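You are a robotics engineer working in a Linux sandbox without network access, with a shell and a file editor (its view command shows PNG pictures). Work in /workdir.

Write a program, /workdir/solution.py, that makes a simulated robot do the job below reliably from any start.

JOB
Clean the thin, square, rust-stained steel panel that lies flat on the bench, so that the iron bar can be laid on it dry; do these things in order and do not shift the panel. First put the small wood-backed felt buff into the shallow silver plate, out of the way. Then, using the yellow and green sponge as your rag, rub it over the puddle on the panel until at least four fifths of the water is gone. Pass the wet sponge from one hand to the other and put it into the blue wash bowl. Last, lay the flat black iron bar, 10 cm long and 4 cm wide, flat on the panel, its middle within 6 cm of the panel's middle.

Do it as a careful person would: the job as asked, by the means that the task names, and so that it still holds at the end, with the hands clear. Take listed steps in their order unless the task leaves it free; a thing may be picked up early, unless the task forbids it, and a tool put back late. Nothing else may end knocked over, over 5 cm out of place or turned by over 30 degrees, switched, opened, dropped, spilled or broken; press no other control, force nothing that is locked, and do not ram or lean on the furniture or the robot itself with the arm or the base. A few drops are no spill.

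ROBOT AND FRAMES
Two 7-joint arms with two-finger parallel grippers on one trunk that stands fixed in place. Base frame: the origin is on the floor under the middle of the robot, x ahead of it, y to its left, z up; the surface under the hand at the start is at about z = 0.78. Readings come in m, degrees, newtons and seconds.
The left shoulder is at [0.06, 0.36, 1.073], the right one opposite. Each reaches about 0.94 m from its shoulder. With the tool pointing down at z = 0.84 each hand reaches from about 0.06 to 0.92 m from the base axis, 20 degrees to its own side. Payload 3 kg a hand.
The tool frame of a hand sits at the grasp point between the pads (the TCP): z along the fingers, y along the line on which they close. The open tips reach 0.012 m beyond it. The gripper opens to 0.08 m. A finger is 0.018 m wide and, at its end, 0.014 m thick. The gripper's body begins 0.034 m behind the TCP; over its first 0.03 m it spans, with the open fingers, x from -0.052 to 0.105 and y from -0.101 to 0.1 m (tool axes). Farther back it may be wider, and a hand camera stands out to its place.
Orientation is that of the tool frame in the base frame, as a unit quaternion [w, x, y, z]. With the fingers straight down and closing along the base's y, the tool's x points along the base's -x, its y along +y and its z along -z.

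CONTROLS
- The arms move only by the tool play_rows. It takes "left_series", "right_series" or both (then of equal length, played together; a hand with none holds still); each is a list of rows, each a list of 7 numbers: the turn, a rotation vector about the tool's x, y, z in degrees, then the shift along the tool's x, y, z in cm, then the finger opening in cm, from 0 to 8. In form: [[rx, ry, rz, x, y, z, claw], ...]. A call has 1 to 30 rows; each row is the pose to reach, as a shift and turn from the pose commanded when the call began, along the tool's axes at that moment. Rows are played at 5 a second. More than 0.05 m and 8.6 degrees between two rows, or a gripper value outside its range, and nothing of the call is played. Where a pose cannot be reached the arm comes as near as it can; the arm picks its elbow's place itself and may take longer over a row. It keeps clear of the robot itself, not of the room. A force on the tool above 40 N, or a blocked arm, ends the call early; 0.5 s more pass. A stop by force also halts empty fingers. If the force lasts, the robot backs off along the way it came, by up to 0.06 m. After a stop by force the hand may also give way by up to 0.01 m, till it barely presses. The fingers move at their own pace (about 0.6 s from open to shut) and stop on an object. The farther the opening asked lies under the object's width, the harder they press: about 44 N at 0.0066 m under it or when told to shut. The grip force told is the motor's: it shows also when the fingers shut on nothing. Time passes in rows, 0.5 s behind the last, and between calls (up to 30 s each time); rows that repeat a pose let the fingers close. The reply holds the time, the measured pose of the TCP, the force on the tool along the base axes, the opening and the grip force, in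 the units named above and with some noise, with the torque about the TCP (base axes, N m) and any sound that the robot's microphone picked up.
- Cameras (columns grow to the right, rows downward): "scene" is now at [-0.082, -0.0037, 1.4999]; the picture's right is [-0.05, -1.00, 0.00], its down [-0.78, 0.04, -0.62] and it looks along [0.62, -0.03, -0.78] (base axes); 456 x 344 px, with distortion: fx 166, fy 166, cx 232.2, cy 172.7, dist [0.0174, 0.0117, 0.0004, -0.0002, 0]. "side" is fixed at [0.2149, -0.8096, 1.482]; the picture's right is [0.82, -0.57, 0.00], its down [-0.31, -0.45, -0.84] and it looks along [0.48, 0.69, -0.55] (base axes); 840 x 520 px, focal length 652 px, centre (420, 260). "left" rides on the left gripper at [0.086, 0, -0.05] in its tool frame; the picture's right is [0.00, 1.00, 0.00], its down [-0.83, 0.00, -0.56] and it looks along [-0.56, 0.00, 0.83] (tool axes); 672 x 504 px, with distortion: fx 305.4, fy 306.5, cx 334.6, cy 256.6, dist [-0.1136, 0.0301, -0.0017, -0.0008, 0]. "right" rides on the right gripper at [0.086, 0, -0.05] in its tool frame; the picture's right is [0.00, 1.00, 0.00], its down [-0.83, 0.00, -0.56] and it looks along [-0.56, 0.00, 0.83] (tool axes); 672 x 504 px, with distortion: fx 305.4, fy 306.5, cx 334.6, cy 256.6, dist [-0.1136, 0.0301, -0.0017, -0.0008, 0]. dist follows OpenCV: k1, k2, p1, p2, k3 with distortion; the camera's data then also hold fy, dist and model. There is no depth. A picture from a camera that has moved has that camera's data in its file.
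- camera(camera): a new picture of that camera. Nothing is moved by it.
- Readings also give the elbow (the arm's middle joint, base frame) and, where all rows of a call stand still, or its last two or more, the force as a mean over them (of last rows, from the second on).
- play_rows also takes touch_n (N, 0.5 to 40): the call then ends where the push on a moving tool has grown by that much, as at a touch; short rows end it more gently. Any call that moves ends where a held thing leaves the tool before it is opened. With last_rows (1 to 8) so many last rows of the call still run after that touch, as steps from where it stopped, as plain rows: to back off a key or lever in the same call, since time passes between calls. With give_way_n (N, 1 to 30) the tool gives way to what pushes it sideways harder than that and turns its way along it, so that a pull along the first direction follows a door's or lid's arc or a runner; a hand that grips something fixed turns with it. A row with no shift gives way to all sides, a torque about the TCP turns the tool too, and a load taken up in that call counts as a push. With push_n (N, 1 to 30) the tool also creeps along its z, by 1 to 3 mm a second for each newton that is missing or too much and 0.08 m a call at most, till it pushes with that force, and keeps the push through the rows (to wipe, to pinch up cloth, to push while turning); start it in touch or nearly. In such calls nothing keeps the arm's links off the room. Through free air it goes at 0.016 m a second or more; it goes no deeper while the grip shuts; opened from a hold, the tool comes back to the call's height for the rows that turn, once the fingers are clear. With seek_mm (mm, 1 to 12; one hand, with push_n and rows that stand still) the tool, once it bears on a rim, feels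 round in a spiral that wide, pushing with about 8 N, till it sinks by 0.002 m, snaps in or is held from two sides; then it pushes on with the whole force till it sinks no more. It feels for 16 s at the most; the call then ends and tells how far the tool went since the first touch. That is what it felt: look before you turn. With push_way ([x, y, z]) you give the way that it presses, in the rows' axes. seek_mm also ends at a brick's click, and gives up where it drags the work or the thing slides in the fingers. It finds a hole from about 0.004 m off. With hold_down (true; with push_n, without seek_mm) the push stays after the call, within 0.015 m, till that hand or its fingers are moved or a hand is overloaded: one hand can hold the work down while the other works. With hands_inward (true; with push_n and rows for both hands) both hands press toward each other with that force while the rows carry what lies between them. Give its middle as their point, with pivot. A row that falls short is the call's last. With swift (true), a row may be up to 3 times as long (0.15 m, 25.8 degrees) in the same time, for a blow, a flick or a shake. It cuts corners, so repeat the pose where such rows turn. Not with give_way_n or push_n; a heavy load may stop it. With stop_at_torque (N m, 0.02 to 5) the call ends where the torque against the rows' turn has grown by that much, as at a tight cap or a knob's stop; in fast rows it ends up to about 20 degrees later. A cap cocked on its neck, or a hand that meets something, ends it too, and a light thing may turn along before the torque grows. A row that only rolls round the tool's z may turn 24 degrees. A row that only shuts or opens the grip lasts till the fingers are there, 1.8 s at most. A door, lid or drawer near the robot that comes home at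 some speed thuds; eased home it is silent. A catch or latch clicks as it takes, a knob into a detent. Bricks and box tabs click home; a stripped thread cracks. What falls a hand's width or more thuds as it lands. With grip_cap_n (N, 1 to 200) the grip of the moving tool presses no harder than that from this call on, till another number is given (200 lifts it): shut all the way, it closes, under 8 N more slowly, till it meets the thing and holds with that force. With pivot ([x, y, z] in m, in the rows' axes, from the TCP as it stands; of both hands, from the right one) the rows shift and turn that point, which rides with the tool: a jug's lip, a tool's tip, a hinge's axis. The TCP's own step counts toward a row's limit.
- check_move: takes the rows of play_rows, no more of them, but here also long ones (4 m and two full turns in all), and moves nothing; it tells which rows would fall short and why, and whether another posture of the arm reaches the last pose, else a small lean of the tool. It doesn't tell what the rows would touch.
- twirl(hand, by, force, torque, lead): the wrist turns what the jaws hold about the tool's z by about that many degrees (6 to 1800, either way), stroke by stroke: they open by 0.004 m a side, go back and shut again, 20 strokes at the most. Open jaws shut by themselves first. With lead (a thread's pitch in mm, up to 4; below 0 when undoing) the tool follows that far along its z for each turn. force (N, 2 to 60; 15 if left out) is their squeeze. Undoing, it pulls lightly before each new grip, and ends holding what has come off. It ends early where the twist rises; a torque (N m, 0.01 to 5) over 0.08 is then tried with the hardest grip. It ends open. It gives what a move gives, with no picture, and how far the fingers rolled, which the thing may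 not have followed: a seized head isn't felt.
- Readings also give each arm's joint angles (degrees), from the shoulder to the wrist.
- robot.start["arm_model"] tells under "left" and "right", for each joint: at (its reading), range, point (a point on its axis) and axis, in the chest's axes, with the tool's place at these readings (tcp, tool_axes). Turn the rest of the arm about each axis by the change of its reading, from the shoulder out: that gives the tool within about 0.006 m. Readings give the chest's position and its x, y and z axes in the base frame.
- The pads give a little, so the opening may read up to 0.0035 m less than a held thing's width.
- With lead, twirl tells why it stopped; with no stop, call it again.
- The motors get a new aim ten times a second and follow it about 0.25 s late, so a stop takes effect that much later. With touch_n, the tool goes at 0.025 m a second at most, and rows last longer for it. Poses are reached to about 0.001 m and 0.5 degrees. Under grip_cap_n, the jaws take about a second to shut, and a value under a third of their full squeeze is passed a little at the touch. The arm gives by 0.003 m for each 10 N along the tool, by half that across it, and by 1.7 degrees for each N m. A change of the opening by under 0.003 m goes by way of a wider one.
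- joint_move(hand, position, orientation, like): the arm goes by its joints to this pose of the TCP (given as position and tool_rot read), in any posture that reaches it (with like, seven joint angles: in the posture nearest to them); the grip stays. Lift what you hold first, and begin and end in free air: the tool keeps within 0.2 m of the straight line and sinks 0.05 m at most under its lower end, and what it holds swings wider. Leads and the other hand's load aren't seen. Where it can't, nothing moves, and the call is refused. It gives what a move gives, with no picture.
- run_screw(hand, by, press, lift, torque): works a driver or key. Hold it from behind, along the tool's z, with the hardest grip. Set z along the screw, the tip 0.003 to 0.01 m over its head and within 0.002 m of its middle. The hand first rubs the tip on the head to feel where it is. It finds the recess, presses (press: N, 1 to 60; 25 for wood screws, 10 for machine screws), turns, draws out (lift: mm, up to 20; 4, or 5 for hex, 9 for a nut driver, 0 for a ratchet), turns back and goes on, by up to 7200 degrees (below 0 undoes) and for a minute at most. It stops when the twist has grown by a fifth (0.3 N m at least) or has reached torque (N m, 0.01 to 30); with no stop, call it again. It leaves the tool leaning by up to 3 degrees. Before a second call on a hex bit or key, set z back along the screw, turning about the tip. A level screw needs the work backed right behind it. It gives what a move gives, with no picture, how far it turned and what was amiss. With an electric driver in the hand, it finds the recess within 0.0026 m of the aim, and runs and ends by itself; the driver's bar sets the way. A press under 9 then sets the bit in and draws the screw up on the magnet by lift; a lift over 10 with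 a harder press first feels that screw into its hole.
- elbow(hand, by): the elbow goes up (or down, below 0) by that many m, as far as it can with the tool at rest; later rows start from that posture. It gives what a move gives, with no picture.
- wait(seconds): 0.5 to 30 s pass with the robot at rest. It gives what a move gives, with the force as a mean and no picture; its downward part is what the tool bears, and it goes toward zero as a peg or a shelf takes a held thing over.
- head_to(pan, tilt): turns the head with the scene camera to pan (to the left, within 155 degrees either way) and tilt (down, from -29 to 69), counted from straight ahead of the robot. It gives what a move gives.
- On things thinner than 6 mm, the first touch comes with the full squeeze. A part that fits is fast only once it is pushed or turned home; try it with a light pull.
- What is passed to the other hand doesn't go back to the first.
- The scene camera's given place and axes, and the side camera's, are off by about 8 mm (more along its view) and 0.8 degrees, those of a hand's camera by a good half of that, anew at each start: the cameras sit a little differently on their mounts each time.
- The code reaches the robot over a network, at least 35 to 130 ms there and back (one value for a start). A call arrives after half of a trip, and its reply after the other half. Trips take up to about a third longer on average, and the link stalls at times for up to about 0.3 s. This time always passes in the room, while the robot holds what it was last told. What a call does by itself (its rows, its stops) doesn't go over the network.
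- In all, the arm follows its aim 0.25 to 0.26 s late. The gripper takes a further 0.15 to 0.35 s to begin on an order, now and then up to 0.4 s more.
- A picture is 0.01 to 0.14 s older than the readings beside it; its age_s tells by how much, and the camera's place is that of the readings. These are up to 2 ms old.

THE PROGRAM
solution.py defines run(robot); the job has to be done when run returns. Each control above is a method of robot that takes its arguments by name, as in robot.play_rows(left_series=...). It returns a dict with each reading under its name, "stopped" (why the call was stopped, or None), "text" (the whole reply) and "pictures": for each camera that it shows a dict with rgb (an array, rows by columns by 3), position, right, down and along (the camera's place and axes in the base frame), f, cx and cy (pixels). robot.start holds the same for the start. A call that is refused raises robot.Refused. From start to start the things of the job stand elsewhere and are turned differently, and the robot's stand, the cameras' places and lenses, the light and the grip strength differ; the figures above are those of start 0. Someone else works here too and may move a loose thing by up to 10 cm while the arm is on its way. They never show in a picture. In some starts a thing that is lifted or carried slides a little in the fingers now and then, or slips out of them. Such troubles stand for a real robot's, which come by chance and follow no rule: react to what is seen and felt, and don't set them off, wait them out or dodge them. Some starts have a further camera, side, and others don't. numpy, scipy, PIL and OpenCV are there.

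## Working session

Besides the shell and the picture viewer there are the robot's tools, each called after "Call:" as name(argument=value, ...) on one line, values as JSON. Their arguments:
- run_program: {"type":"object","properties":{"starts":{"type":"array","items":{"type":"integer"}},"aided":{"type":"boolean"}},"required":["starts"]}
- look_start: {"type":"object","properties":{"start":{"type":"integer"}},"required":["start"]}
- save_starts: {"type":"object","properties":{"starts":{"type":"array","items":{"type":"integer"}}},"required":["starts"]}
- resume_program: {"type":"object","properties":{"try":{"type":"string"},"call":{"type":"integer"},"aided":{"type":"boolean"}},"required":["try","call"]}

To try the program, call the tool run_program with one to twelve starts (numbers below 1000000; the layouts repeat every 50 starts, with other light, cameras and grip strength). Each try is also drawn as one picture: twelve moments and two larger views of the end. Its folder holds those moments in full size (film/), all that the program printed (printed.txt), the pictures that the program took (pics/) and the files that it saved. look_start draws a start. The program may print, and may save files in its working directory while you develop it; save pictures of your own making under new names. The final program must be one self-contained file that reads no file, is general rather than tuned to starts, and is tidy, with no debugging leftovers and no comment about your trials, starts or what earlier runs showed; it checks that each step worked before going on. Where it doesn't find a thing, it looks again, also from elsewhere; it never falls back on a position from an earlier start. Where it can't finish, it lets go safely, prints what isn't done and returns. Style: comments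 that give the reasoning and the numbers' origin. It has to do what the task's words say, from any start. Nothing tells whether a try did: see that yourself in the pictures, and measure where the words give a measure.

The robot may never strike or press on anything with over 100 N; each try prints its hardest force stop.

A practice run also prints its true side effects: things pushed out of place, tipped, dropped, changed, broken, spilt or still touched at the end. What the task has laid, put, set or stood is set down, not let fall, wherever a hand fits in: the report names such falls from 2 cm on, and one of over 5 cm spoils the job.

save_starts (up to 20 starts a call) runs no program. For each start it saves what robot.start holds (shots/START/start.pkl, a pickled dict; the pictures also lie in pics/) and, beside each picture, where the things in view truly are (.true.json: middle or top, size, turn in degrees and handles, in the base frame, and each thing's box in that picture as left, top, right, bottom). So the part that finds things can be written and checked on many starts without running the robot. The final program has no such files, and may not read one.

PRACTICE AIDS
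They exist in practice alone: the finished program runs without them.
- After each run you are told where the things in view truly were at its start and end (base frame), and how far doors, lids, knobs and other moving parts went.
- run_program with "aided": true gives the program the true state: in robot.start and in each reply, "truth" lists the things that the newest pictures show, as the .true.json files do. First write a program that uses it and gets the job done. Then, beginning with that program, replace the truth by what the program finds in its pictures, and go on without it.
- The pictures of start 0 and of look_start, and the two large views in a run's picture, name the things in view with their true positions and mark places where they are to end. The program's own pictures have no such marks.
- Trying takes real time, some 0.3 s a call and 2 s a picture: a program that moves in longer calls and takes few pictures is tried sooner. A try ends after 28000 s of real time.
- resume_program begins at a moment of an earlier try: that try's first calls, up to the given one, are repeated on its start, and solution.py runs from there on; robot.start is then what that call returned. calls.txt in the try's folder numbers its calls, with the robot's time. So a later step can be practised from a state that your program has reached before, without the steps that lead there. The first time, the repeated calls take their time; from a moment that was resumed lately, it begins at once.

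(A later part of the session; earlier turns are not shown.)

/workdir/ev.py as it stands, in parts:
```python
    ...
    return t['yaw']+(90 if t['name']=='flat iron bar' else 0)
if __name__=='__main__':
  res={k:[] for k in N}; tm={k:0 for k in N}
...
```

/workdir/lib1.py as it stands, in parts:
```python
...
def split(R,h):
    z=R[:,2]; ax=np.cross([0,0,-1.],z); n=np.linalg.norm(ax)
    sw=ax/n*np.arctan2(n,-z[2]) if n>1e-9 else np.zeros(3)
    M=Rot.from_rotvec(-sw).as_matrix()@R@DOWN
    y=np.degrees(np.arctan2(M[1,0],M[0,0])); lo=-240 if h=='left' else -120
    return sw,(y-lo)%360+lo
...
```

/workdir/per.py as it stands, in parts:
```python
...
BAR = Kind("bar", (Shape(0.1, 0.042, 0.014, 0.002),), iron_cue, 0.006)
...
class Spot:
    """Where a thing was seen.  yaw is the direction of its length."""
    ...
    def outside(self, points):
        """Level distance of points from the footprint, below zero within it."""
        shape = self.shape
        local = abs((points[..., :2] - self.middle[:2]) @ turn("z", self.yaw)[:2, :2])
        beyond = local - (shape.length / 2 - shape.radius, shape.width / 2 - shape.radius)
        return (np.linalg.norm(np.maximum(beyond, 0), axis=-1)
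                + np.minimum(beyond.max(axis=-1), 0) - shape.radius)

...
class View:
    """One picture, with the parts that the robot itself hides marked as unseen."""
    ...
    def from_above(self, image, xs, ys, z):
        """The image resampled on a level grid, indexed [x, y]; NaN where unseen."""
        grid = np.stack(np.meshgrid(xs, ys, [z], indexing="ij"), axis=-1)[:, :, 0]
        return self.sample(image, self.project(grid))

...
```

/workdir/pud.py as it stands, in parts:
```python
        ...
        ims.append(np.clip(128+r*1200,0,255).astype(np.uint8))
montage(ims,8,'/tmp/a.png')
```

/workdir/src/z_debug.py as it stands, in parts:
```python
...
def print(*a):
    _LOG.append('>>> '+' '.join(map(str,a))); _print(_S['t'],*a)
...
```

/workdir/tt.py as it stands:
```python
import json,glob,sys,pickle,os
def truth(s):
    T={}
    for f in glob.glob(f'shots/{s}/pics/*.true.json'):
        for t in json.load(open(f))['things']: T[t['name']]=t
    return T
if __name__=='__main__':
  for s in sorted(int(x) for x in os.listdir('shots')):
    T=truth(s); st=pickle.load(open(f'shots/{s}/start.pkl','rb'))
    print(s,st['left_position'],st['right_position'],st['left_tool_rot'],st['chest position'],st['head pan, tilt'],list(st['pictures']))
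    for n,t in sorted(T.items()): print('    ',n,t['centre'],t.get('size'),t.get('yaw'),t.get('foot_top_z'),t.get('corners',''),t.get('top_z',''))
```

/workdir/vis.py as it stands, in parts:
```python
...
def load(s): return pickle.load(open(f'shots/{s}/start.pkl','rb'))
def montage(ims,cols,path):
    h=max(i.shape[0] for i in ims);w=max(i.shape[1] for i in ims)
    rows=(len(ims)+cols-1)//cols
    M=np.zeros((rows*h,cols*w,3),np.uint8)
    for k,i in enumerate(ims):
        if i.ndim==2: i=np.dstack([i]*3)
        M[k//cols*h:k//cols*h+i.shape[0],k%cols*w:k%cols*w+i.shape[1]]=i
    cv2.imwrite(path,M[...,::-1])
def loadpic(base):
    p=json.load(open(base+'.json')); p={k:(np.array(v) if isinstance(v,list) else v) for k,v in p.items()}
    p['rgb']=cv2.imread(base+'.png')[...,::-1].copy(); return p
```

```bash
cd /workdir && ls runs runs/005_start2 && sed -n 1,75p runs/005_start2/log.txt | cut -c1-200
```

```text
runs:
002_start0
003_start0
004_start0
005_start1
005_start11
005_start13
005_start15
005_start16
005_start17
005_start2
005_start3
005_start4
005_start5
005_start7
005_start9

runs/005_start2:
calls.txt
film
film.png
log.txt
pics
printed.txt
rec.pkl
solution.py
2.5 left n9 [] [0.3802, 0.3014, 1.1997] F[0.2, 0.0, 0.1] w0.0798 g0.1 j[11, -42, -1, 138, 0, 84, 11]  
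4.7 right n8 [] [0.3809, -0.3004, 1.1996] F[0.0, 0.4, 0.8] w0.0799 g0.0 j[6, -42, 4, 138, 2, 84, 8]  
   see#0 left panel [ 0.615 -0.048  0.781] yaw 0 sc 0.89 sh0 d 0.67 ERR [-5.  2.]
   see#1 right panel [ 0.63  -0.043  0.781] yaw 0 sc 0.92 sh0 d 0.63 ERR [9. 7.]
   see#0 left buff [ 0.7   -0.12   0.797] yaw 94 sc 0.94 sh0 d 0.74 ERR [0. 0.]
   see#1 right buff [ 0.719 -0.113  0.797] yaw 86 sc 0.95 sh0 d 0.65 ERR [19.  7.]
   see#0 left plate [0.685 0.348 0.788] yaw 0 sc 1.00 sh0 d 0.61 ERR [-7.  1.]
   see#1 right plate [0.701 0.356 0.788] yaw 0 sc 0.91 sh0 d 0.90 ERR [9. 9.]
   see#0 left sponge [0.511 0.342 0.796] yaw 144 sc 0.99 sh0 d 0.51 ERR [-3.  1.]
   see#1 right sponge none
   see#0 left bowl none
   see#1 right bowl [ 0.654 -0.455  0.825] yaw 0 sc 0.91 sh0 d 0.58 ERR [16. -5.]
   see#0 left bar none
   see#1 right bar [ 0.403 -0.287  0.787] yaw 155 sc 1.00 sh0 d 0.48 ERR [ 5. -3.]
   check every row is in reach
13.4 left n23 [] [0.7185, -0.1144, 0.9305] F[0.5, -0.4, 0.2] w0.0798 g0.0 j[30, 51, 10, 67, -23, 49, 45]  
   see#2 left buff [ 0.699 -0.122  0.797] yaw 89 sc 1.00 sh0 d 0.17 ERR [-1. -2.]
   see#2 left bowl none
15.6 left n5 [] [0.6997, -0.1226, 0.8496] F[-0.3, -0.2, -0.3] w0.0798 g0.0 j[33, 55, 7, 70, -25, 42, 52]  
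   see#3 left buff [ 0.711 -0.122  0.797] yaw 90 sc 0.83 sh1 d 0.13 ERR [11. -2.]
   see#3 left bowl none
   check every row is in reach
18.3 left n5 [] [0.7123, -0.1212, 0.9302] F[1.2, -0.3, 0.9] w0.0798 g0.0 j[33, 51, 8, 66, -22, 51, 50]  
   see#4 left buff [ 0.699 -0.122  0.797] yaw 91 sc 0.99 sh0 d 0.18 ERR [-1. -2.]
   see#4 left bowl none
   check every row is in reach
23.8 left n21 [] [0.6978, -0.1229, 0.9312] F[-0.3, -0.2, -0.3] w0.0798 g0.1 j[18, 58, 32, 58, -20, 64, -46]  
   see#5 left buff [ 0.698 -0.121  0.797] yaw 91 sc 0.99 sh0 d 0.19 ERR [-2. -1.]
   see#5 left bowl [ 0.641 -0.456  0.825] yaw 0 sc 0.85 sh0 d 0.45 ERR [ 3. -6.]
25.9 left n5 [] [0.6994, -0.1203, 0.8505] F[0.2, 0.5, 1.0] w0.0798 g0.1 j[19, 64, 30, 58, -21, 57, -47]  
   see#6 left buff [ 0.698 -0.123  0.797] yaw 91 sc 1.00 sh0 d 0.13 ERR [-2. -3.]
   see#6 left bowl none
27.5 left n3 [] [0.6967, -0.1236, 0.838] F[0.1, -0.4, 0.2] w0.0798 g0.0 j[19, 65, 29, 58, -22, 56, -46]  
30.1 left n10 [('touch_n', 3)] [0.6961, -0.1236, 0.8038] F[-0.5, 0.4, 0.1] w0.0798 g0.0 j[20, 69, 28, 56, -22, 55, -47]  
32.0 left n3 [] [0.6962, -0.1236, 0.804] F[-0.1, -0.3, 0.2] w0.0335 g36.3 j[20, 69, 28, 56, -22, 55, -47]  
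33.6 left n5 [] [0.6976, -0.1225, 0.8546] F[1.1, -0.6, -0.6] w0.0335 g36.1 j[19, 64, 29, 59, -21, 57, -47]  
   check every row is in reach
39.5 left n25 [] [0.6865, 0.3463, 0.8913] F[0.1, -0.3, -0.1] w0.0335 g36.2 j[-21, 26, 22, 117, -8, 30, -25]  
   see#7 left plate [0.689 0.346 0.788] yaw 0 sc 0.89 sh0 d 0.17 ERR [-3. -1.]
   see#7 left bowl none
41.5 left n5 [] [0.6882, 0.3474, 0.8427] F[0.8, -0.6, -0.5] w0.0335 g35.9 j[-19, 31, 20, 116, -11, 25, -24]  
44.6 left n17 [('touch_n', 3)] [0.6876, 0.3465, 0.8077] F[0.0, -0.3, -0.7] w0.0335 g36.4 j[-18, 36, 18, 116, -12, 22, -23] stopped in row 13 (left hand): the force on the tool changed by as much as wa
46.0 left n2 [] [0.6875, 0.3465, 0.8077] F[0.8, -0.1, 0.8] w0.0597 g0.0 j[-18, 36, 18, 116, -12, 22, -23]  
48.1 left n7 [] [0.6882, 0.3462, 0.9293] F[0.2, -0.4, -0.5] w0.0597 g0.1 j[-22, 22, 23, 116, -6, 35, -26]  
49.5 left n2 [] [0.6883, 0.3462, 0.9292] F[-0.1, -0.7, -0.2] w0.0798 g0.1 j[-22, 22, 23, 116, -6, 35, -26]  
   see#8 left plate [0.688 0.347 0.788] yaw 0 sc 1.00 sh0 d 0.20 ERR [-4. -0.]
   see#8 left bowl none
   see#9 left buff [0.685 0.347 0.797] yaw 152 sc 1.00 sh0 d 0.19 ERR [-0. -1.]
   see#9 left bowl none
>>> done: put the buff into the plate
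54.3 left n17 [] [0.3806, 0.2987, 1.2008] F[-0.3, -0.2, -0.6] w0.0798 g0.1 j[-19, -46, 21, 137, 15, 87, -5]  
   see#10 left panel [ 0.615 -0.049  0.781] yaw 0 sc 0.98 sh0 d 0.67 ERR [-5.  1.]
   see#11 right panel [ 0.631 -0.043  0.781] yaw 0 sc 0.99 sh0 d 0.63 ERR [11.  7.]
   see#10 left buff [0.684 0.35  0.797] yaw 149 sc 0.93 sh0 d 0.60 ERR [-1.  2.]
   see#11 right buff [0.701 0.374 0.797] yaw 150 sc 0.98 sh0 d 0.91 ERR [16. 26.]
   see#10 left plate [0.685 0.348 0.788] yaw 0 sc 0.99 sh0 d 0.61 ERR [-7.  1.]
   see#11 right plate [0.702 0.363 0.788] yaw 0 sc 0.81 sh0 d 0.91 ERR [10. 16.]
   see#10 left sponge [0.511 0.342 0.796] yaw 144 sc 0.99 sh0 d 0.51 ERR [-3.  1.]
   see#11 right sponge none
   see#10 left bowl none
   see#11 right bowl [ 0.654 -0.455  0.825] yaw 0 sc 0.92 sh0 d 0.58 ERR [16. -5.]
   see#10 left bar none
   see#11 right bar [ 0.403 -0.287  0.787] yaw 155 sc 1.00 sh0 d 0.48 ERR [ 5. -3.]
   check every row is in reach
61.5 left n13 [] [0.5168, 0.3375, 0.9284] F[-0.5, 0.6, -0.1] w0.0798 g0.1 j[-20, -2, 23, 145, 2, 37, -34]  
   see#12 left sponge [0.512 0.34  0.796] yaw 142 sc 1.00 sh0 d 0.20 ERR [-2. -1.]
   see#12 left bowl none
63.7 left n5 [] [0.5178, 0.3348, 0.8494] F[-0.2, 0.0, -0.1] w0.0798 g0.0 j[-19, 10, 21, 145, -9, 25, -28]  
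   see#13 left sponge [0.514 0.338 0.796] yaw 145 sc 0.99 sh0 d 0.13 ERR [ 0. -3.]
   see#13 left bowl none
65.4 left n3 [] [0.5204, 0.3354, 0.8365] F[-0.8, 0.0, 0.6] w0.0798 g0.1 j[-18, 13, 19, 145, -11, 24, -24]  
68.1 left n10 [('touch_n', 3)] [0.5198, 0.3339, 0.8029] F[0.2, 0.3, 0.2] w0.0798 g0.1 j[-18, 19, 18, 144, -18, 19, -19]  
69.8 left n3 [] [0.5197, 0.334, 0.8033] F[0.4, 0.2, 1.3] w0.0435 g6.8 j[-18, 19, 18, 144, -18, 19, -19]  
71.4 left n5 [] [0.5218, 0.3323, 0.8511] F[-0.1, 0.3, 1.5] w0.0432 g6.4 j[-21, 11, 23, 144, -10, 26, -24]  
   check every row is in reach
```

```bash
cd /workdir && for s in 4 16; do echo == $s; grep -E "see#|>>>" runs/005_start$s/log.txt | grep -v "bowl" | cut -c1-130 | head -50; done
```

```text
== 4
   see#0 left panel [ 0.617 -0.043  0.781] yaw 0 sc 0.88 sh0 d 0.67 ERR [-3.  7.]
   see#1 right panel [ 0.628 -0.045  0.781] yaw 0 sc 0.91 sh0 d 0.63 ERR [8. 5.]
   see#0 left buff [ 0.7   -0.113  0.797] yaw 87 sc 0.97 sh0 d 0.74 ERR [0. 7.]
   see#1 right buff [ 0.716 -0.113  0.797] yaw 86 sc 0.97 sh0 d 0.65 ERR [16.  7.]
   see#0 left plate [0.819 0.227 0.788] yaw 0 sc 1.00 sh0 d 0.70 ERR [-9.  5.]
   see#1 right plate [0.84  0.236 0.788] yaw 0 sc 0.90 sh0 d 0.89 ERR [12. 14.]
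   see#0 left sponge [0.536 0.238 0.796] yaw 129 sc 0.96 sh0 d 0.52 ERR [-4.  6.]
   see#1 right sponge [0.549 0.244 0.796] yaw 127 sc 0.98 sh0 d 0.75 ERR [ 9. 12.]
   see#0 left bar none
   see#1 right bar [ 0.41  -0.257  0.787] yaw 49 sc 1.00 sh0 d 0.48 ERR [6. 0.]
   see#2 left buff [ 0.701 -0.116  0.797] yaw 91 sc 0.99 sh0 d 0.18 ERR [1. 4.]
   see#3 left buff [ 0.698 -0.042  0.797] yaw 88 sc 0.99 sh0 d 0.14 ERR [3. 5.]
   see#4 left buff [ 0.699 -0.048  0.797] yaw 89 sc 1.00 sh0 d 0.21 ERR [ 4. -1.]
   see#5 left buff [ 0.698 -0.049  0.797] yaw 89 sc 1.00 sh0 d 0.14 ERR [ 3. -2.]
   see#6 left plate [0.827 0.226 0.788] yaw 0 sc 0.86 sh0 d 0.18 ERR [-1.  4.]
   see#7 left plate [0.827 0.226 0.788] yaw 0 sc 1.00 sh0 d 0.21 ERR [-1.  4.]
   see#8 left buff [0.826 0.231 0.797] yaw 180 sc 1.00 sh0 d 0.20 ERR [1. 4.]
>>> done: put the buff into the plate
   see#9 left panel [ 0.615 -0.043  0.781] yaw 0 sc 0.98 sh0 d 0.66 ERR [-5.  7.]
   see#10 right panel [ 0.63  -0.043  0.781] yaw 0 sc 0.99 sh0 d 0.63 ERR [10.  7.]
   see#9 left buff [0.824 0.232 0.797] yaw 180 sc 0.92 sh0 d 0.70 ERR [-1.  5.]
   see#10 right buff [0.852 0.252 0.797] yaw 3 sc 0.88 sh0 d 0.91 ERR [27. 25.]
   see#9 left plate [0.819 0.227 0.788] yaw 0 sc 1.00 sh0 d 0.70 ERR [-9.  5.]
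   see#10 right plate [0.845 0.234 0.788] yaw 0 sc 0.76 sh0 d 0.90 ERR [17. 12.]
   see#9 left sponge [0.538 0.237 0.796] yaw 129 sc 0.99 sh0 d 0.52 ERR [-2.  5.]
   see#10 right sponge none
   see#9 left bar none
   see#10 right bar [ 0.41  -0.257  0.787] yaw 48 sc 1.00 sh0 d 0.48 ERR [6. 0.]
   see#11 left sponge [0.543 0.234 0.796] yaw 129 sc 1.00 sh0 d 0.20 ERR [3. 2.]
   see#12 left sponge [0.543 0.234 0.796] yaw 131 sc 1.00 sh0 d 0.13 ERR [3. 2.]
   see#13 right panel [ 0.622 -0.048  0.781] yaw -1 sc 0.94 sh0 d 0.35 ERR [2. 2.]
>>> water on the panel: 23.6 of 23.6 cm2
   see#14 right panel [ 0.624 -0.047  0.781] yaw 0 sc 0.96 sh0 d 0.36 ERR [4. 3.]
>>> water on the panel: 0.0 of 23.6 cm2
>>> done: wipe up the puddle
>>> done: pass the sponge to the other hand
   see#19 right sponge [ 0.638 -0.385  0.796] yaw 0 sc 0.83 sh0 d 0.28 ERR [17.  1.]
   see#20 left panel [ 0.615 -0.043  0.781] yaw 0 sc 0.98 sh0 d 0.66 ERR [-5.  7.]
   see#21 right panel [ 0.63  -0.043  0.781] yaw 0 sc 0.98 sh0 d 0.63 ERR [9. 7.]
   see#20 left buff [0.826 0.234 0.797] yaw 181 sc 0.94 sh0 d 0.70 ERR [1. 7.]
   see#21 right buff [0.85  0.25  0.797] yaw 0 sc 0.95 sh0 d 0.90 ERR [25. 23.]
   see#20 left plate [0.821 0.229 0.788] yaw 0 sc 1.00 sh0 d 0.70 ERR [-7.  7.]
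   see#21 right plate [0.845 0.234 0.788] yaw 0 sc 0.76 sh0 d 0.90 ERR [17. 12.]
   see#20 left sponge none
   see#21 right sponge none
   see#20 left bar [0.675 0.663 0.787] yaw 5 sc 0.62 sh0 d 0.70 ERR [271. 920.]
   see#21 right bar [ 0.41  -0.257  0.787] yaw 49 sc 1.00 sh0 d 0.48 ERR [6. 0.]
   see#22 right bar [ 0.404 -0.26   0.787] yaw 50 sc 0.81 sh0 d 0.21 ERR [ 0. -3.]
   see#23 right bar none
   see#24 right bar [ 0.407 -0.257  0.787] yaw 49 sc 0.92 sh0 d 0.27 ERR [3. 0.]
== 16
   see#0 left panel [ 0.628 -0.054  0.781] yaw 0 sc 0.90 sh0 d 0.68 ERR [ 8. -4.]
   see#1 right panel [ 0.622 -0.045  0.781] yaw 0 sc 0.93 sh0 d 0.63 ERR [2. 5.]
   see#0 left buff none
   see#1 right buff [ 0.707 -0.114  0.797] yaw 84 sc 0.96 sh0 d 0.64 ERR [7. 6.]
   see#0 left plate [0.725 0.241 0.788] yaw 0 sc 1.00 sh0 d 0.64 ERR [7. 3.]
   see#1 right plate [0.718 0.238 0.788] yaw 0 sc 0.99 sh0 d 0.83 ERR [0. 0.]
   see#0 left sponge [0.544 0.171 0.796] yaw 59 sc 1.00 sh0 d 0.53 ERR [ 6. -1.]
   see#1 right sponge [0.542 0.178 0.796] yaw 58 sc 0.96 sh0 d 0.71 ERR [4. 6.]
   see#0 left bar [ 0.66  -0.259  0.787] yaw 61 sc 1.00 sh0 d 0.81 ERR [10. -7.]
   see#1 right bar [ 0.652 -0.249  0.787] yaw 61 sc 1.00 sh0 d 0.59 ERR [2. 3.]
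   see#2 left buff [ 0.705 -0.119  0.797] yaw 91 sc 0.99 sh0 d 0.19 ERR [5. 1.]
   see#3 left buff [ 0.727 -0.05   0.797] yaw 92 sc 0.84 sh0 d 0.16 ERR [8. 8.]
   see#4 left buff [ 0.722 -0.057  0.797] yaw 91 sc 1.00 sh0 d 0.19 ERR [3. 1.]
   see#5 left buff [ 0.732 -0.057  0.797] yaw 90 sc 0.86 sh1 d 0.14 ERR [13.  1.]
   see#6 left buff [ 0.722 -0.056  0.797] yaw 91 sc 1.00 sh0 d 0.19 ERR [3. 2.]
   see#7 left buff [ 0.72  -0.062  0.797] yaw 92 sc 0.97 sh0 d 0.21 ERR [ 1. -4.]
   see#8 left buff [ 0.721 -0.064  0.797] yaw 91 sc 0.97 sh0 d 0.14 ERR [ 2. -6.]
   see#9 left plate [0.719 0.24  0.788] yaw 0 sc 0.88 sh0 d 0.17 ERR [1. 2.]
   see#10 left plate [0.721 0.238 0.788] yaw 0 sc 1.00 sh0 d 0.21 ERR [3. 0.]
   see#11 left buff [0.717 0.242 0.797] yaw 167 sc 1.00 sh0 d 0.20 ERR [ 5. -0.]
>>> done: put the buff into the plate
   see#12 left panel [ 0.628 -0.053  0.781] yaw 0 sc 0.98 sh0 d 0.67 ERR [ 8. -3.]
   see#13 right panel [ 0.622 -0.045  0.781] yaw -1 sc 1.00 sh0 d 0.63 ERR [2. 5.]
   see#12 left buff [0.725 0.244 0.797] yaw 163 sc 0.92 sh0 d 0.63 ERR [13.  2.]
   see#13 right buff [0.721 0.255 0.797] yaw -13 sc 0.92 sh0 d 0.84 ERR [ 9. 13.]
   see#12 left plate [0.725 0.24  0.788] yaw 0 sc 1.00 sh0 d 0.63 ERR [7. 2.]
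   see#13 right plate [0.72  0.24  0.788] yaw 0 sc 0.94 sh0 d 0.83 ERR [2. 2.]
   see#12 left sponge [0.545 0.173 0.796] yaw 59 sc 0.99 sh0 d 0.53 ERR [7. 1.]
   see#13 right sponge [0.542 0.18  0.796] yaw 59 sc 0.97 sh0 d 0.71 ERR [4. 8.]
   see#12 left bar [ 0.661 -0.257  0.787] yaw 61 sc 1.00 sh0 d 0.81 ERR [11. -5.]
   see#13 right bar [ 0.652 -0.249  0.787] yaw 61 sc 1.00 sh0 d 0.59 ERR [2. 3.]
   see#14 left sponge [0.538 0.168 0.796] yaw 59 sc 1.00 sh0 d 0.20 ERR [ 0. -4.]
   see#15 left sponge [0.537 0.168 0.796] yaw 58 sc 0.99 sh0 d 0.13 ERR [-1. -4.]
   see#16 right panel [ 0.62  -0.045  0.781] yaw 0 sc 0.99 sh0 d 0.36 ERR [0. 5.]
>>> water on the panel: 22.6 of 22.6 cm2
   see#17 right panel [ 0.62  -0.045  0.781] yaw 0 sc 0.98 sh0 d 0.35 ERR [0. 5.]
>>> water on the panel: 0.0 of 22.6 cm2
>>> done: wipe up the puddle
>>> done: pass the sponge to the other hand
   see#22 right sponge [ 0.696 -0.499  0.796] yaw -1 sc 0.85 sh0 d 0.28 ERR [15.  4.]
   see#23 left panel [ 0.628 -0.053  0.781] yaw 0 sc 0.98 sh0 d 0.68 ERR [ 8. -3.]
   see#24 right panel [ 0.622 -0.045  0.781] yaw -1 sc 1.00 sh0 d 0.63 ERR [2. 5.]
   see#23 left buff [0.724 0.244 0.797] yaw 160 sc 0.92 sh0 d 0.63 ERR [12.  2.]
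   see#24 right buff [0.721 0.255 0.797] yaw -13 sc 0.91 sh0 d 0.84 ERR [ 9. 13.]
   see#23 left plate [0.725 0.241 0.788] yaw 0 sc 1.00 sh0 d 0.64 ERR [7. 3.]
   see#24 right plate [0.72  0.242 0.788] yaw 0 sc 0.94 sh0 d 0.83 ERR [2. 4.]
   see#23 left sponge none
   see#24 right sponge none
   see#23 left bar [ 0.661 -0.257  0.787] yaw 61 sc 1.00 sh0 d 0.81 ERR [11. -5.]
   see#24 right bar [ 0.65  -0.249  0.787] yaw 63 sc 1.00 sh0 d 0.59 ERR [0. 3.]
```

```bash
cd /workdir && ls runs/005_start4/pics | tr '\n' ' '; cat > pick.py <<'EOF'
import sys,glob,pickle
from vis import *
def pics(run): return sorted(f[:-4] for f in glob.glob(f'runs/{run}/pics/*.png') if '/000_' not in f)
def rec(run): return pickle.load(open(f'runs/{run}/rec.pkl','rb'))
if __name__=='__main__':
    sc=float(sys.argv[1]); ims=[]
    for a in sys.argv[2:]:
        run,ns=a.split(':')
        for n in ns.split(','):
            f=pics(run)[int(n)]; im=cv2.imread(f+'.png')[...,::-1]
            im=cv2.resize(im,(int(672*sc),int(672*sc*im.shape[0]/im.shape[1])),interpolation=cv2.INTER_AREA).copy()
            cv2.putText(im,f'{run} #{n}',(3,14),0,.5,(255,0,0),1); ims.append(im)
    montage(ims,int(2020/(672*sc)),'/tmp/a.png')
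EOF
python3 pick.py 0.75 005_start2:2,3 005_start16:3,5 005_start4:22,23,24,19
```

```text
000_left.json 000_left.png 000_right.json 000_right.png 000_scene.json 000_scene.png 000_side.json 000_side.png 004_left.json 004_left.png 005_right.json 005_right.png 009_left.json 009_left.png 011_left.json 011_left.png 016_left.json 016_left.png 018_left.json 018_left.png 027_left.json 027_left.png 034_left.json 034_left.png 035_left.json 035_left.png 038_left.json 038_left.png 039_right.json 039_right.png 043_left.json 043_left.png 045_left.json 045_left.png 055_right.json 055_right.png 071_right.json 071_right.png 079_left.json 079_left.png 080_right.json 080_right.png 091_right.json 091_right.png 098_right.json 098_right.png 099_right.json 099_right.png 101_left.json 101_left.png 102_right.json 102_right.png 106_right.json 106_right.png 108_right.json 108_right.png 110_right.json 110_right.png 124_right.json 124_right.png 126_right.json 126_right.png 127_left.json 127_left.png 
```

View /tmp/a.png

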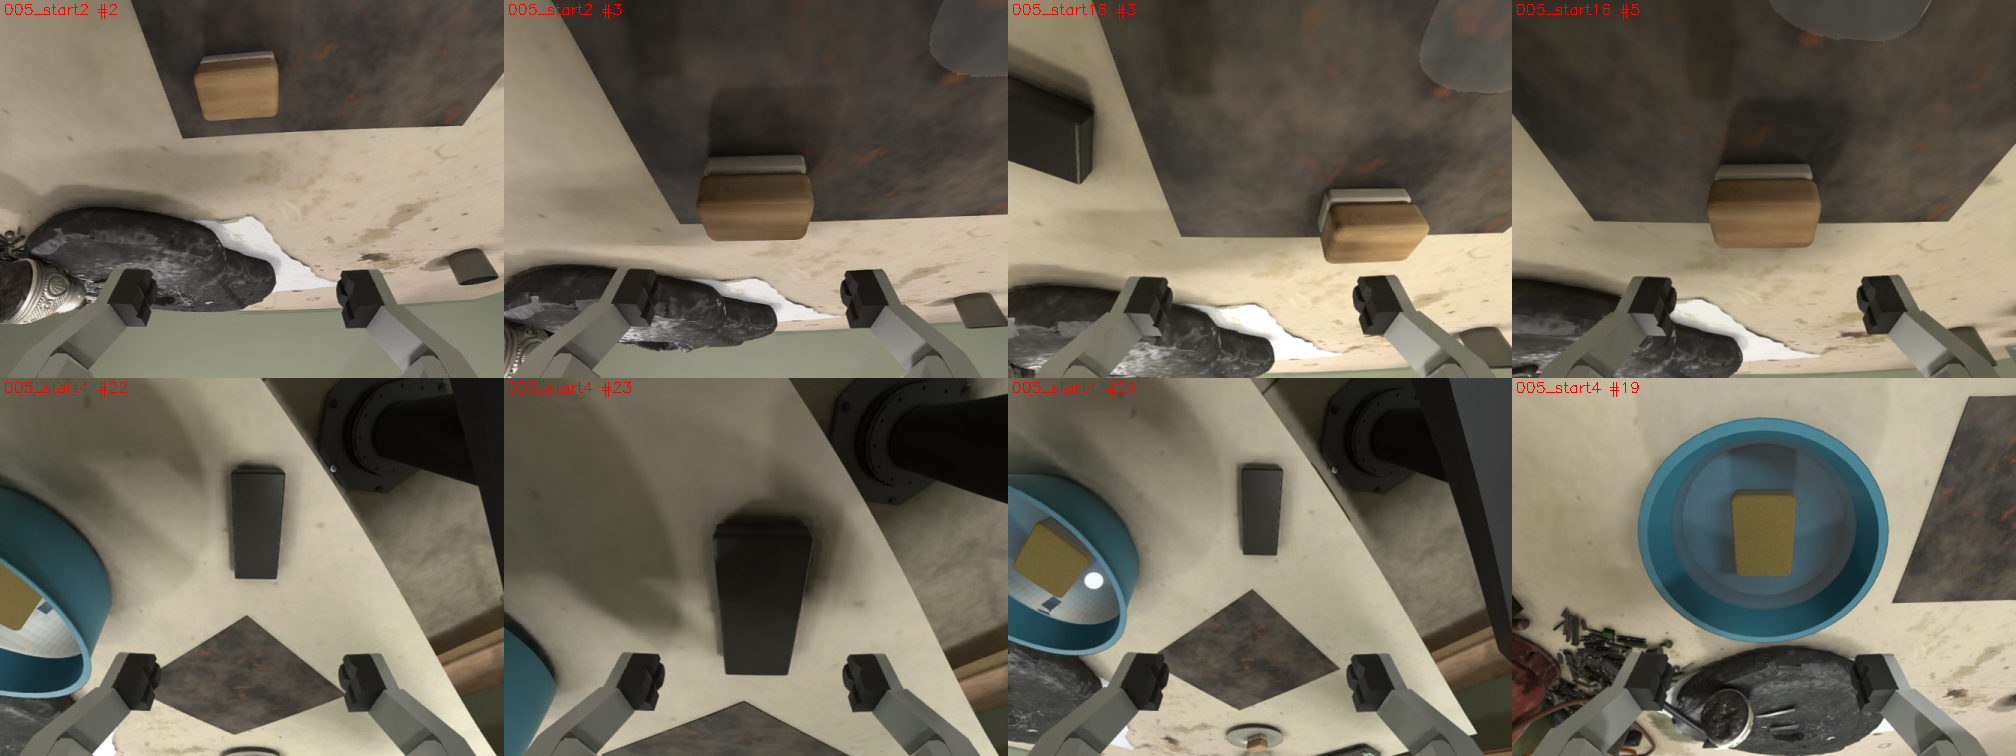

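```bash
cd /workdir && python3 pick.py 0.5 $(for s in 1 2 3 4 5 7 9 11 13 15 16 17; do echo 005_start$s:-3; done) $(for s in 1 2 3 4 5 7 ; do echo 005_start$s:-2; done) $(for s in 1 2 3 4 5 7 ; do echo 005_start$s:-1; done)
```

```text
(no output)
```

View /tmp/a.png

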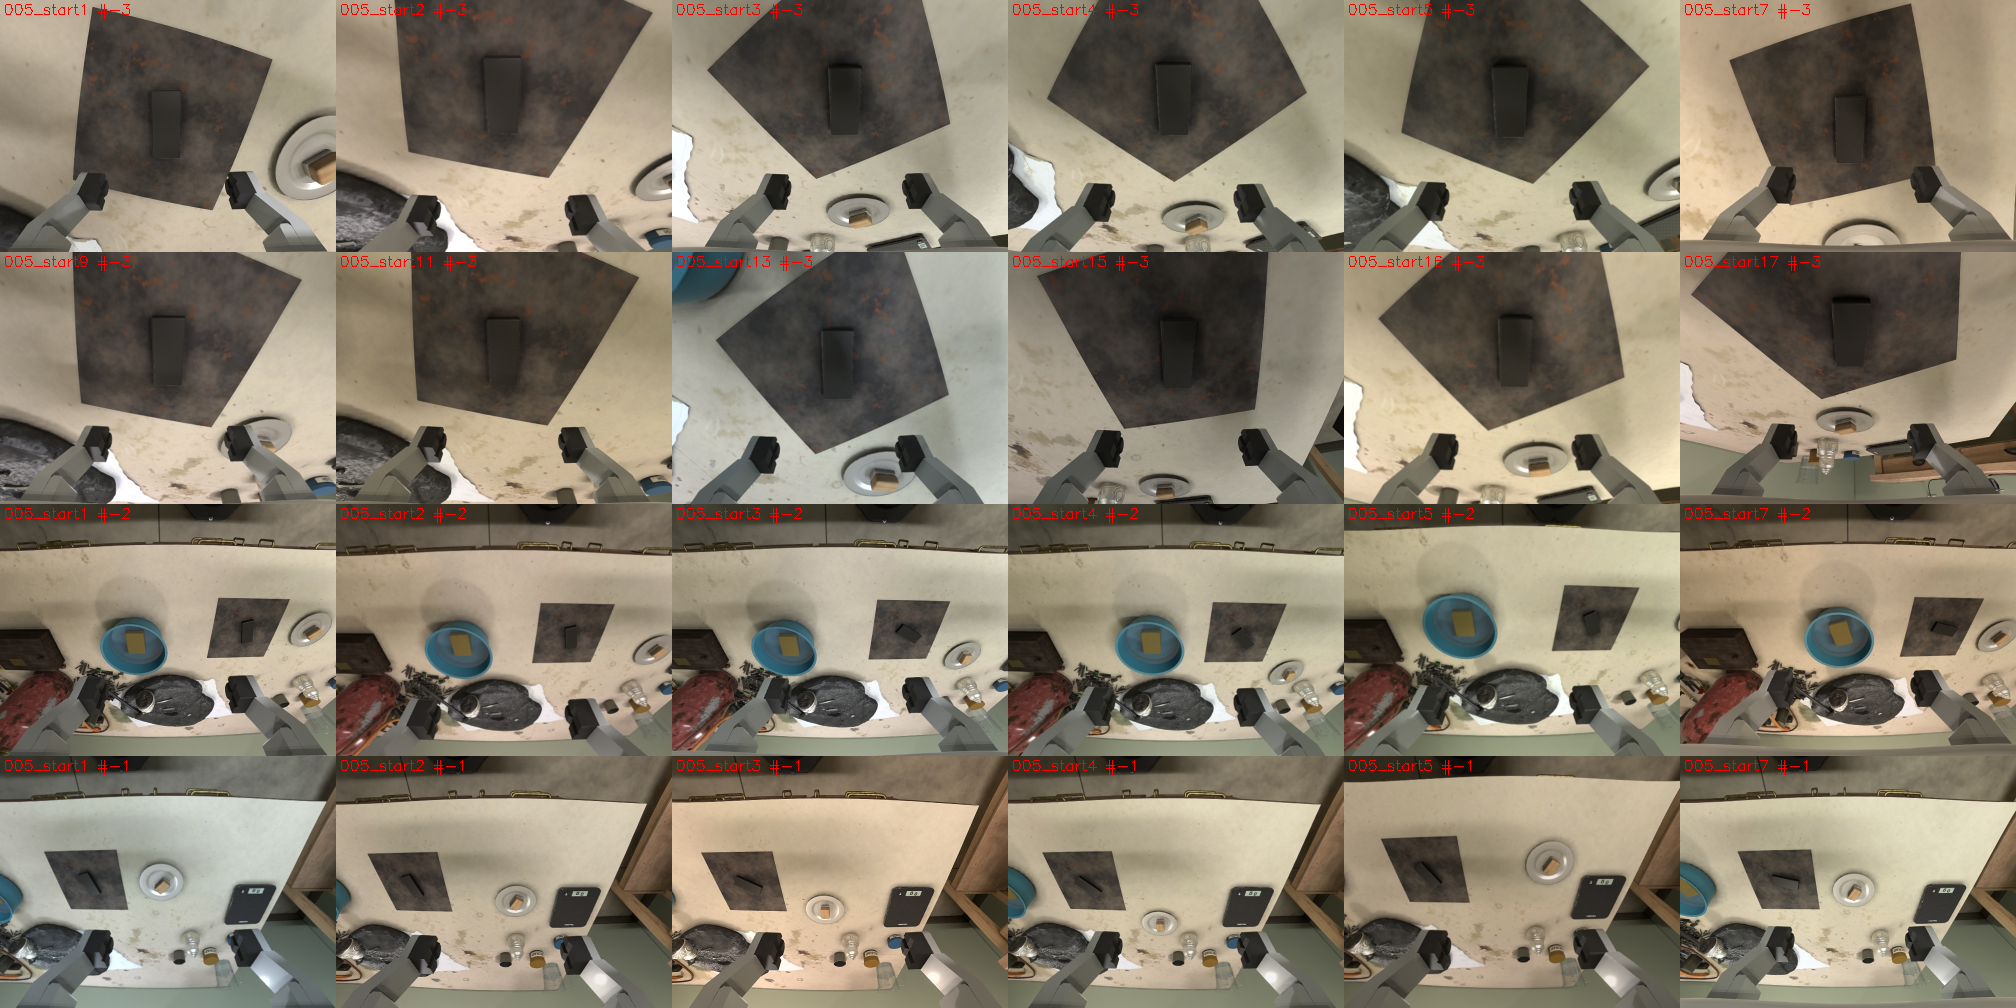

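```bash
cd /workdir && cat > barm.py <<'EOF'
from pick import *
from per import *
import glob
np.set_printoptions(precision=2,suppress=True,linewidth=200)
runs=[r.split('/')[-1] for r in sorted(glob.glob('runs/005*'))]
ims=[]
for run in runs:
    R=rec(run);P=pics(run)
    for n in(-3,-2,-1):
        v=View(loadpic(P[n]),R[n]['hidden']); t=R[n]['truth']['flat iron bar']
        if n==-3 and run==runs[0]: print(t)
        c=np.array(t['centre']); yaw=t['yaw']+90
        sp=Spot(BAR,BAR.shapes[0],c,yaw)
        span=np.arange(-.09,.09,.001); xs,ys=c[0]+span,c[1]+span
        g=np.stack(np.meshgrid(xs,ys,indexing='ij'),-1); o=sp.outside(g)
        M=[v.from_above(m,xs,ys,c[2]+.007) for m in(v.light,v.red,v.blue)]
        i=o<-.008; u=(o>.012)&(o<.025)
        print(run,n,'in',np.array([np.nanmedian(m[i]) for m in M]),np.array([np.nanstd(m[i]) for m in M]),'out',np.array([np.nanmedian(m[u]) for m in M]),np.array([np.nanstd(m[u]) for m in M]))
        if run in runs[:6]:
            ims+= [np.clip(np.nan_to_num((M[0]+2.2)/1.6*255),0,255).astype(np.uint8),np.clip(np.nan_to_num((M[1]+.15)/.3*255),0,255).astype(np.uint8),np.clip(np.nan_to_num((M[2]+.05)/.3*255),0,255).astype(np.uint8)]
montage(ims,9,'/tmp/a.png')
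EOF
python3 barm.py
```

```text
{'name': 'flat iron bar', 'centre': [0.616, 0.005, 0.788], 'size': [0.042, 0.1, 0.014], 'yaw': 105.0, 'tilt': 0, 'foot_top_z': [0.781, 0.795]}
005_start1 -3 in [-1.2  -0.02  0.04] [0.03 0.01 0.01] out [-0.93  0.03  0.03] [0.13 0.02 0.02]
005_start1 -2 in [-1.37 -0.02 -0.  ] [0.1  0.01 0.02] out [-0.96  0.02  0.01] [0.35 0.03 0.03]
005_start1 -1 in [-1.1  -0.03  0.06] [0.11 0.01 0.01] out [-0.99  0.02  0.04] [0.34 0.03 0.03]
005_start11 -3 in [-1.39 -0.02  0.02] [0.04 0.01 0.01] out [-1.08  0.03  0.03] [0.12 0.03 0.02]
005_start11 -2 in [-1.38 -0.01 -0.  ] [0.02 0.01 0.01] out [-0.96  0.02  0.02] [0.17 0.02 0.02]
005_start11 -1 in [-1.18 -0.03  0.05] [0.37 0.02 0.04] out [-0.98  0.02  0.04] [0.22 0.03 0.02]
005_start13 -3 in [-1.42 -0.03  0.03] [0.11 0.01 0.02] out [-1.04  0.01  0.05] [0.16 0.02 0.02]
005_start13 -2 in [-1.35 -0.03  0.03] [0.04 0.01 0.01] out [-0.95  0.01  0.04] [0.16 0.02 0.02]
005_start13 -1 in [-1.28 -0.01  0.04] [0.09 0.01 0.01] out [-0.99  0.03  0.04] [0.3  0.03 0.02]
005_start15 -3 in [-1.46 -0.01  0.03] [0.15 0.01 0.02] out [-1.29  0.03  0.02] [0.22 0.04 0.04]
005_start15 -2 in [-1.43 -0.02  0.01] [0.02 0.01 0.01] out [-1.05  0.02  0.03] [0.18 0.02 0.03]
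005_start15 -1 in [-1.13 -0.01  0.05] [0.1  0.01 0.01] out [-1.13  0.03  0.03] [0.45 0.02 0.03]
005_start16 -3 in [-1.49 -0.01 -0.  ] [0.13 0.01 0.02] out [-1.11  0.03  0.02] [0.16 0.02 0.03]
005_start16 -2 in [-1.38 -0.01 -0.  ] [0.02 0.01 0.01] out [-0.96  0.02  0.02] [0.16 0.02 0.02]
005_start16 -1 in [-1.2  -0.03  0.04] [0.14 0.01 0.01] out [-0.98  0.02  0.03] [0.15 0.02 0.02]
005_start17 -3 in [-1.46 -0.01  0.  ] [0.06 0.01 0.01] out [-1.08  0.03  0.02] [0.15 0.03 0.03]
005_start17 -2 in [-1.39 -0.01  0.01] [0.01 0.01 0.01] out [-0.97  0.03  0.03] [0.13 0.02 0.02]
005_start17 -1 in [-1.2  -0.02  0.05] [0.1  0.01 0.01] out [-1.03  0.02  0.04] [0.16 0.02 0.02]
005_start2 -3 in [-1.31 -0.01  0.03] [0.03 0.01 0.01] out [-1.01  0.03  0.04] [0.15 0.03 0.02]
005_start2 -2 in [-1.37 -0.01  0.01] [0.1  0.01 0.01] out [-0.96  0.02  0.02] [0.12 0.02 0.02]
005_start2 -1 in [-1.22 -0.02  0.04] [0.09 0.01 0.01] out [-0.99  0.03  0.03] [0.26 0.03 0.03]
005_start3 -3 in [-1.49 -0.01  0.01] [0.14 0.01 0.02] out [-1.12  0.02  0.03] [0.18 0.03 0.03]
005_start3 -2 in [-1.39 -0.02  0.01] [0.02 0.01 0.01] out [-0.97  0.02  0.02] [0.19 0.02 0.02]
005_start3 -1 in [-1.16 -0.01  0.03] [0.09 0.01 0.01] out [-0.98  0.03  0.02] [0.24 0.01 0.02]
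005_start4 -3 in [-1.45 -0.02  0.  ] [0.04 0.01 0.02] out [-1.07  0.02  0.02] [0.17 0.03 0.03]
005_start4 -2 in [-1.35 -0.02  0.01] [0.13 0.01 0.01] out [-0.93  0.02  0.02] [0.14 0.02 0.02]
005_start4 -1 in [-1.17 -0.02  0.04] [0.1  0.01 0.02] out [-0.99  0.03  0.03] [0.46 0.02 0.03]
005_start5 -3 in [-1.53 -0.02 -0.01] [0.04 0.01 0.01] out [-1.16  0.02  0.01] [0.15 0.04 0.03]
005_start5 -2 in [-1.43 -0.02 -0.01] [0.01 0.01 0.01] out [-1.04  0.02  0.01] [0.16 0.02 0.02]
005_start5 -1 in [-1.28 -0.02  0.04] [0.1  0.01 0.01] out [-1.07  0.03  0.02] [0.21 0.02 0.02]
005_start7 -3 in [-1.25 -0.    0.03] [0.08 0.01 0.01] out [-1.02  0.04  0.03] [0.26 0.03 0.03]
005_start7 -2 in [-1.34  0.    0.01] [0.21 0.02 0.01] out [-0.96  0.02  0.02] [0.4  0.02 0.03]
005_start7 -1 in [-0.97 -0.02  0.05] [0.09 0.03 0.01] out [-1.    0.02  0.03] [0.5  0.02 0.04]
005_start9 -3 in [-1.34 -0.01  0.03] [0.03 0.01 0.01] out [-1.05  0.03  0.03] [0.13 0.02 0.02]
005_start9 -2 in [-1.27 -0.01  0.01] [0.02 0.01 0.01] out [-0.88  0.03  0.02] [0.17 0.02 0.02]
005_start9 -1 in [-1.09 -0.01  0.03] [0.09 0.01 0.01] out [-0.95  0.03  0.02] [0.41 0.02 0.02]
```

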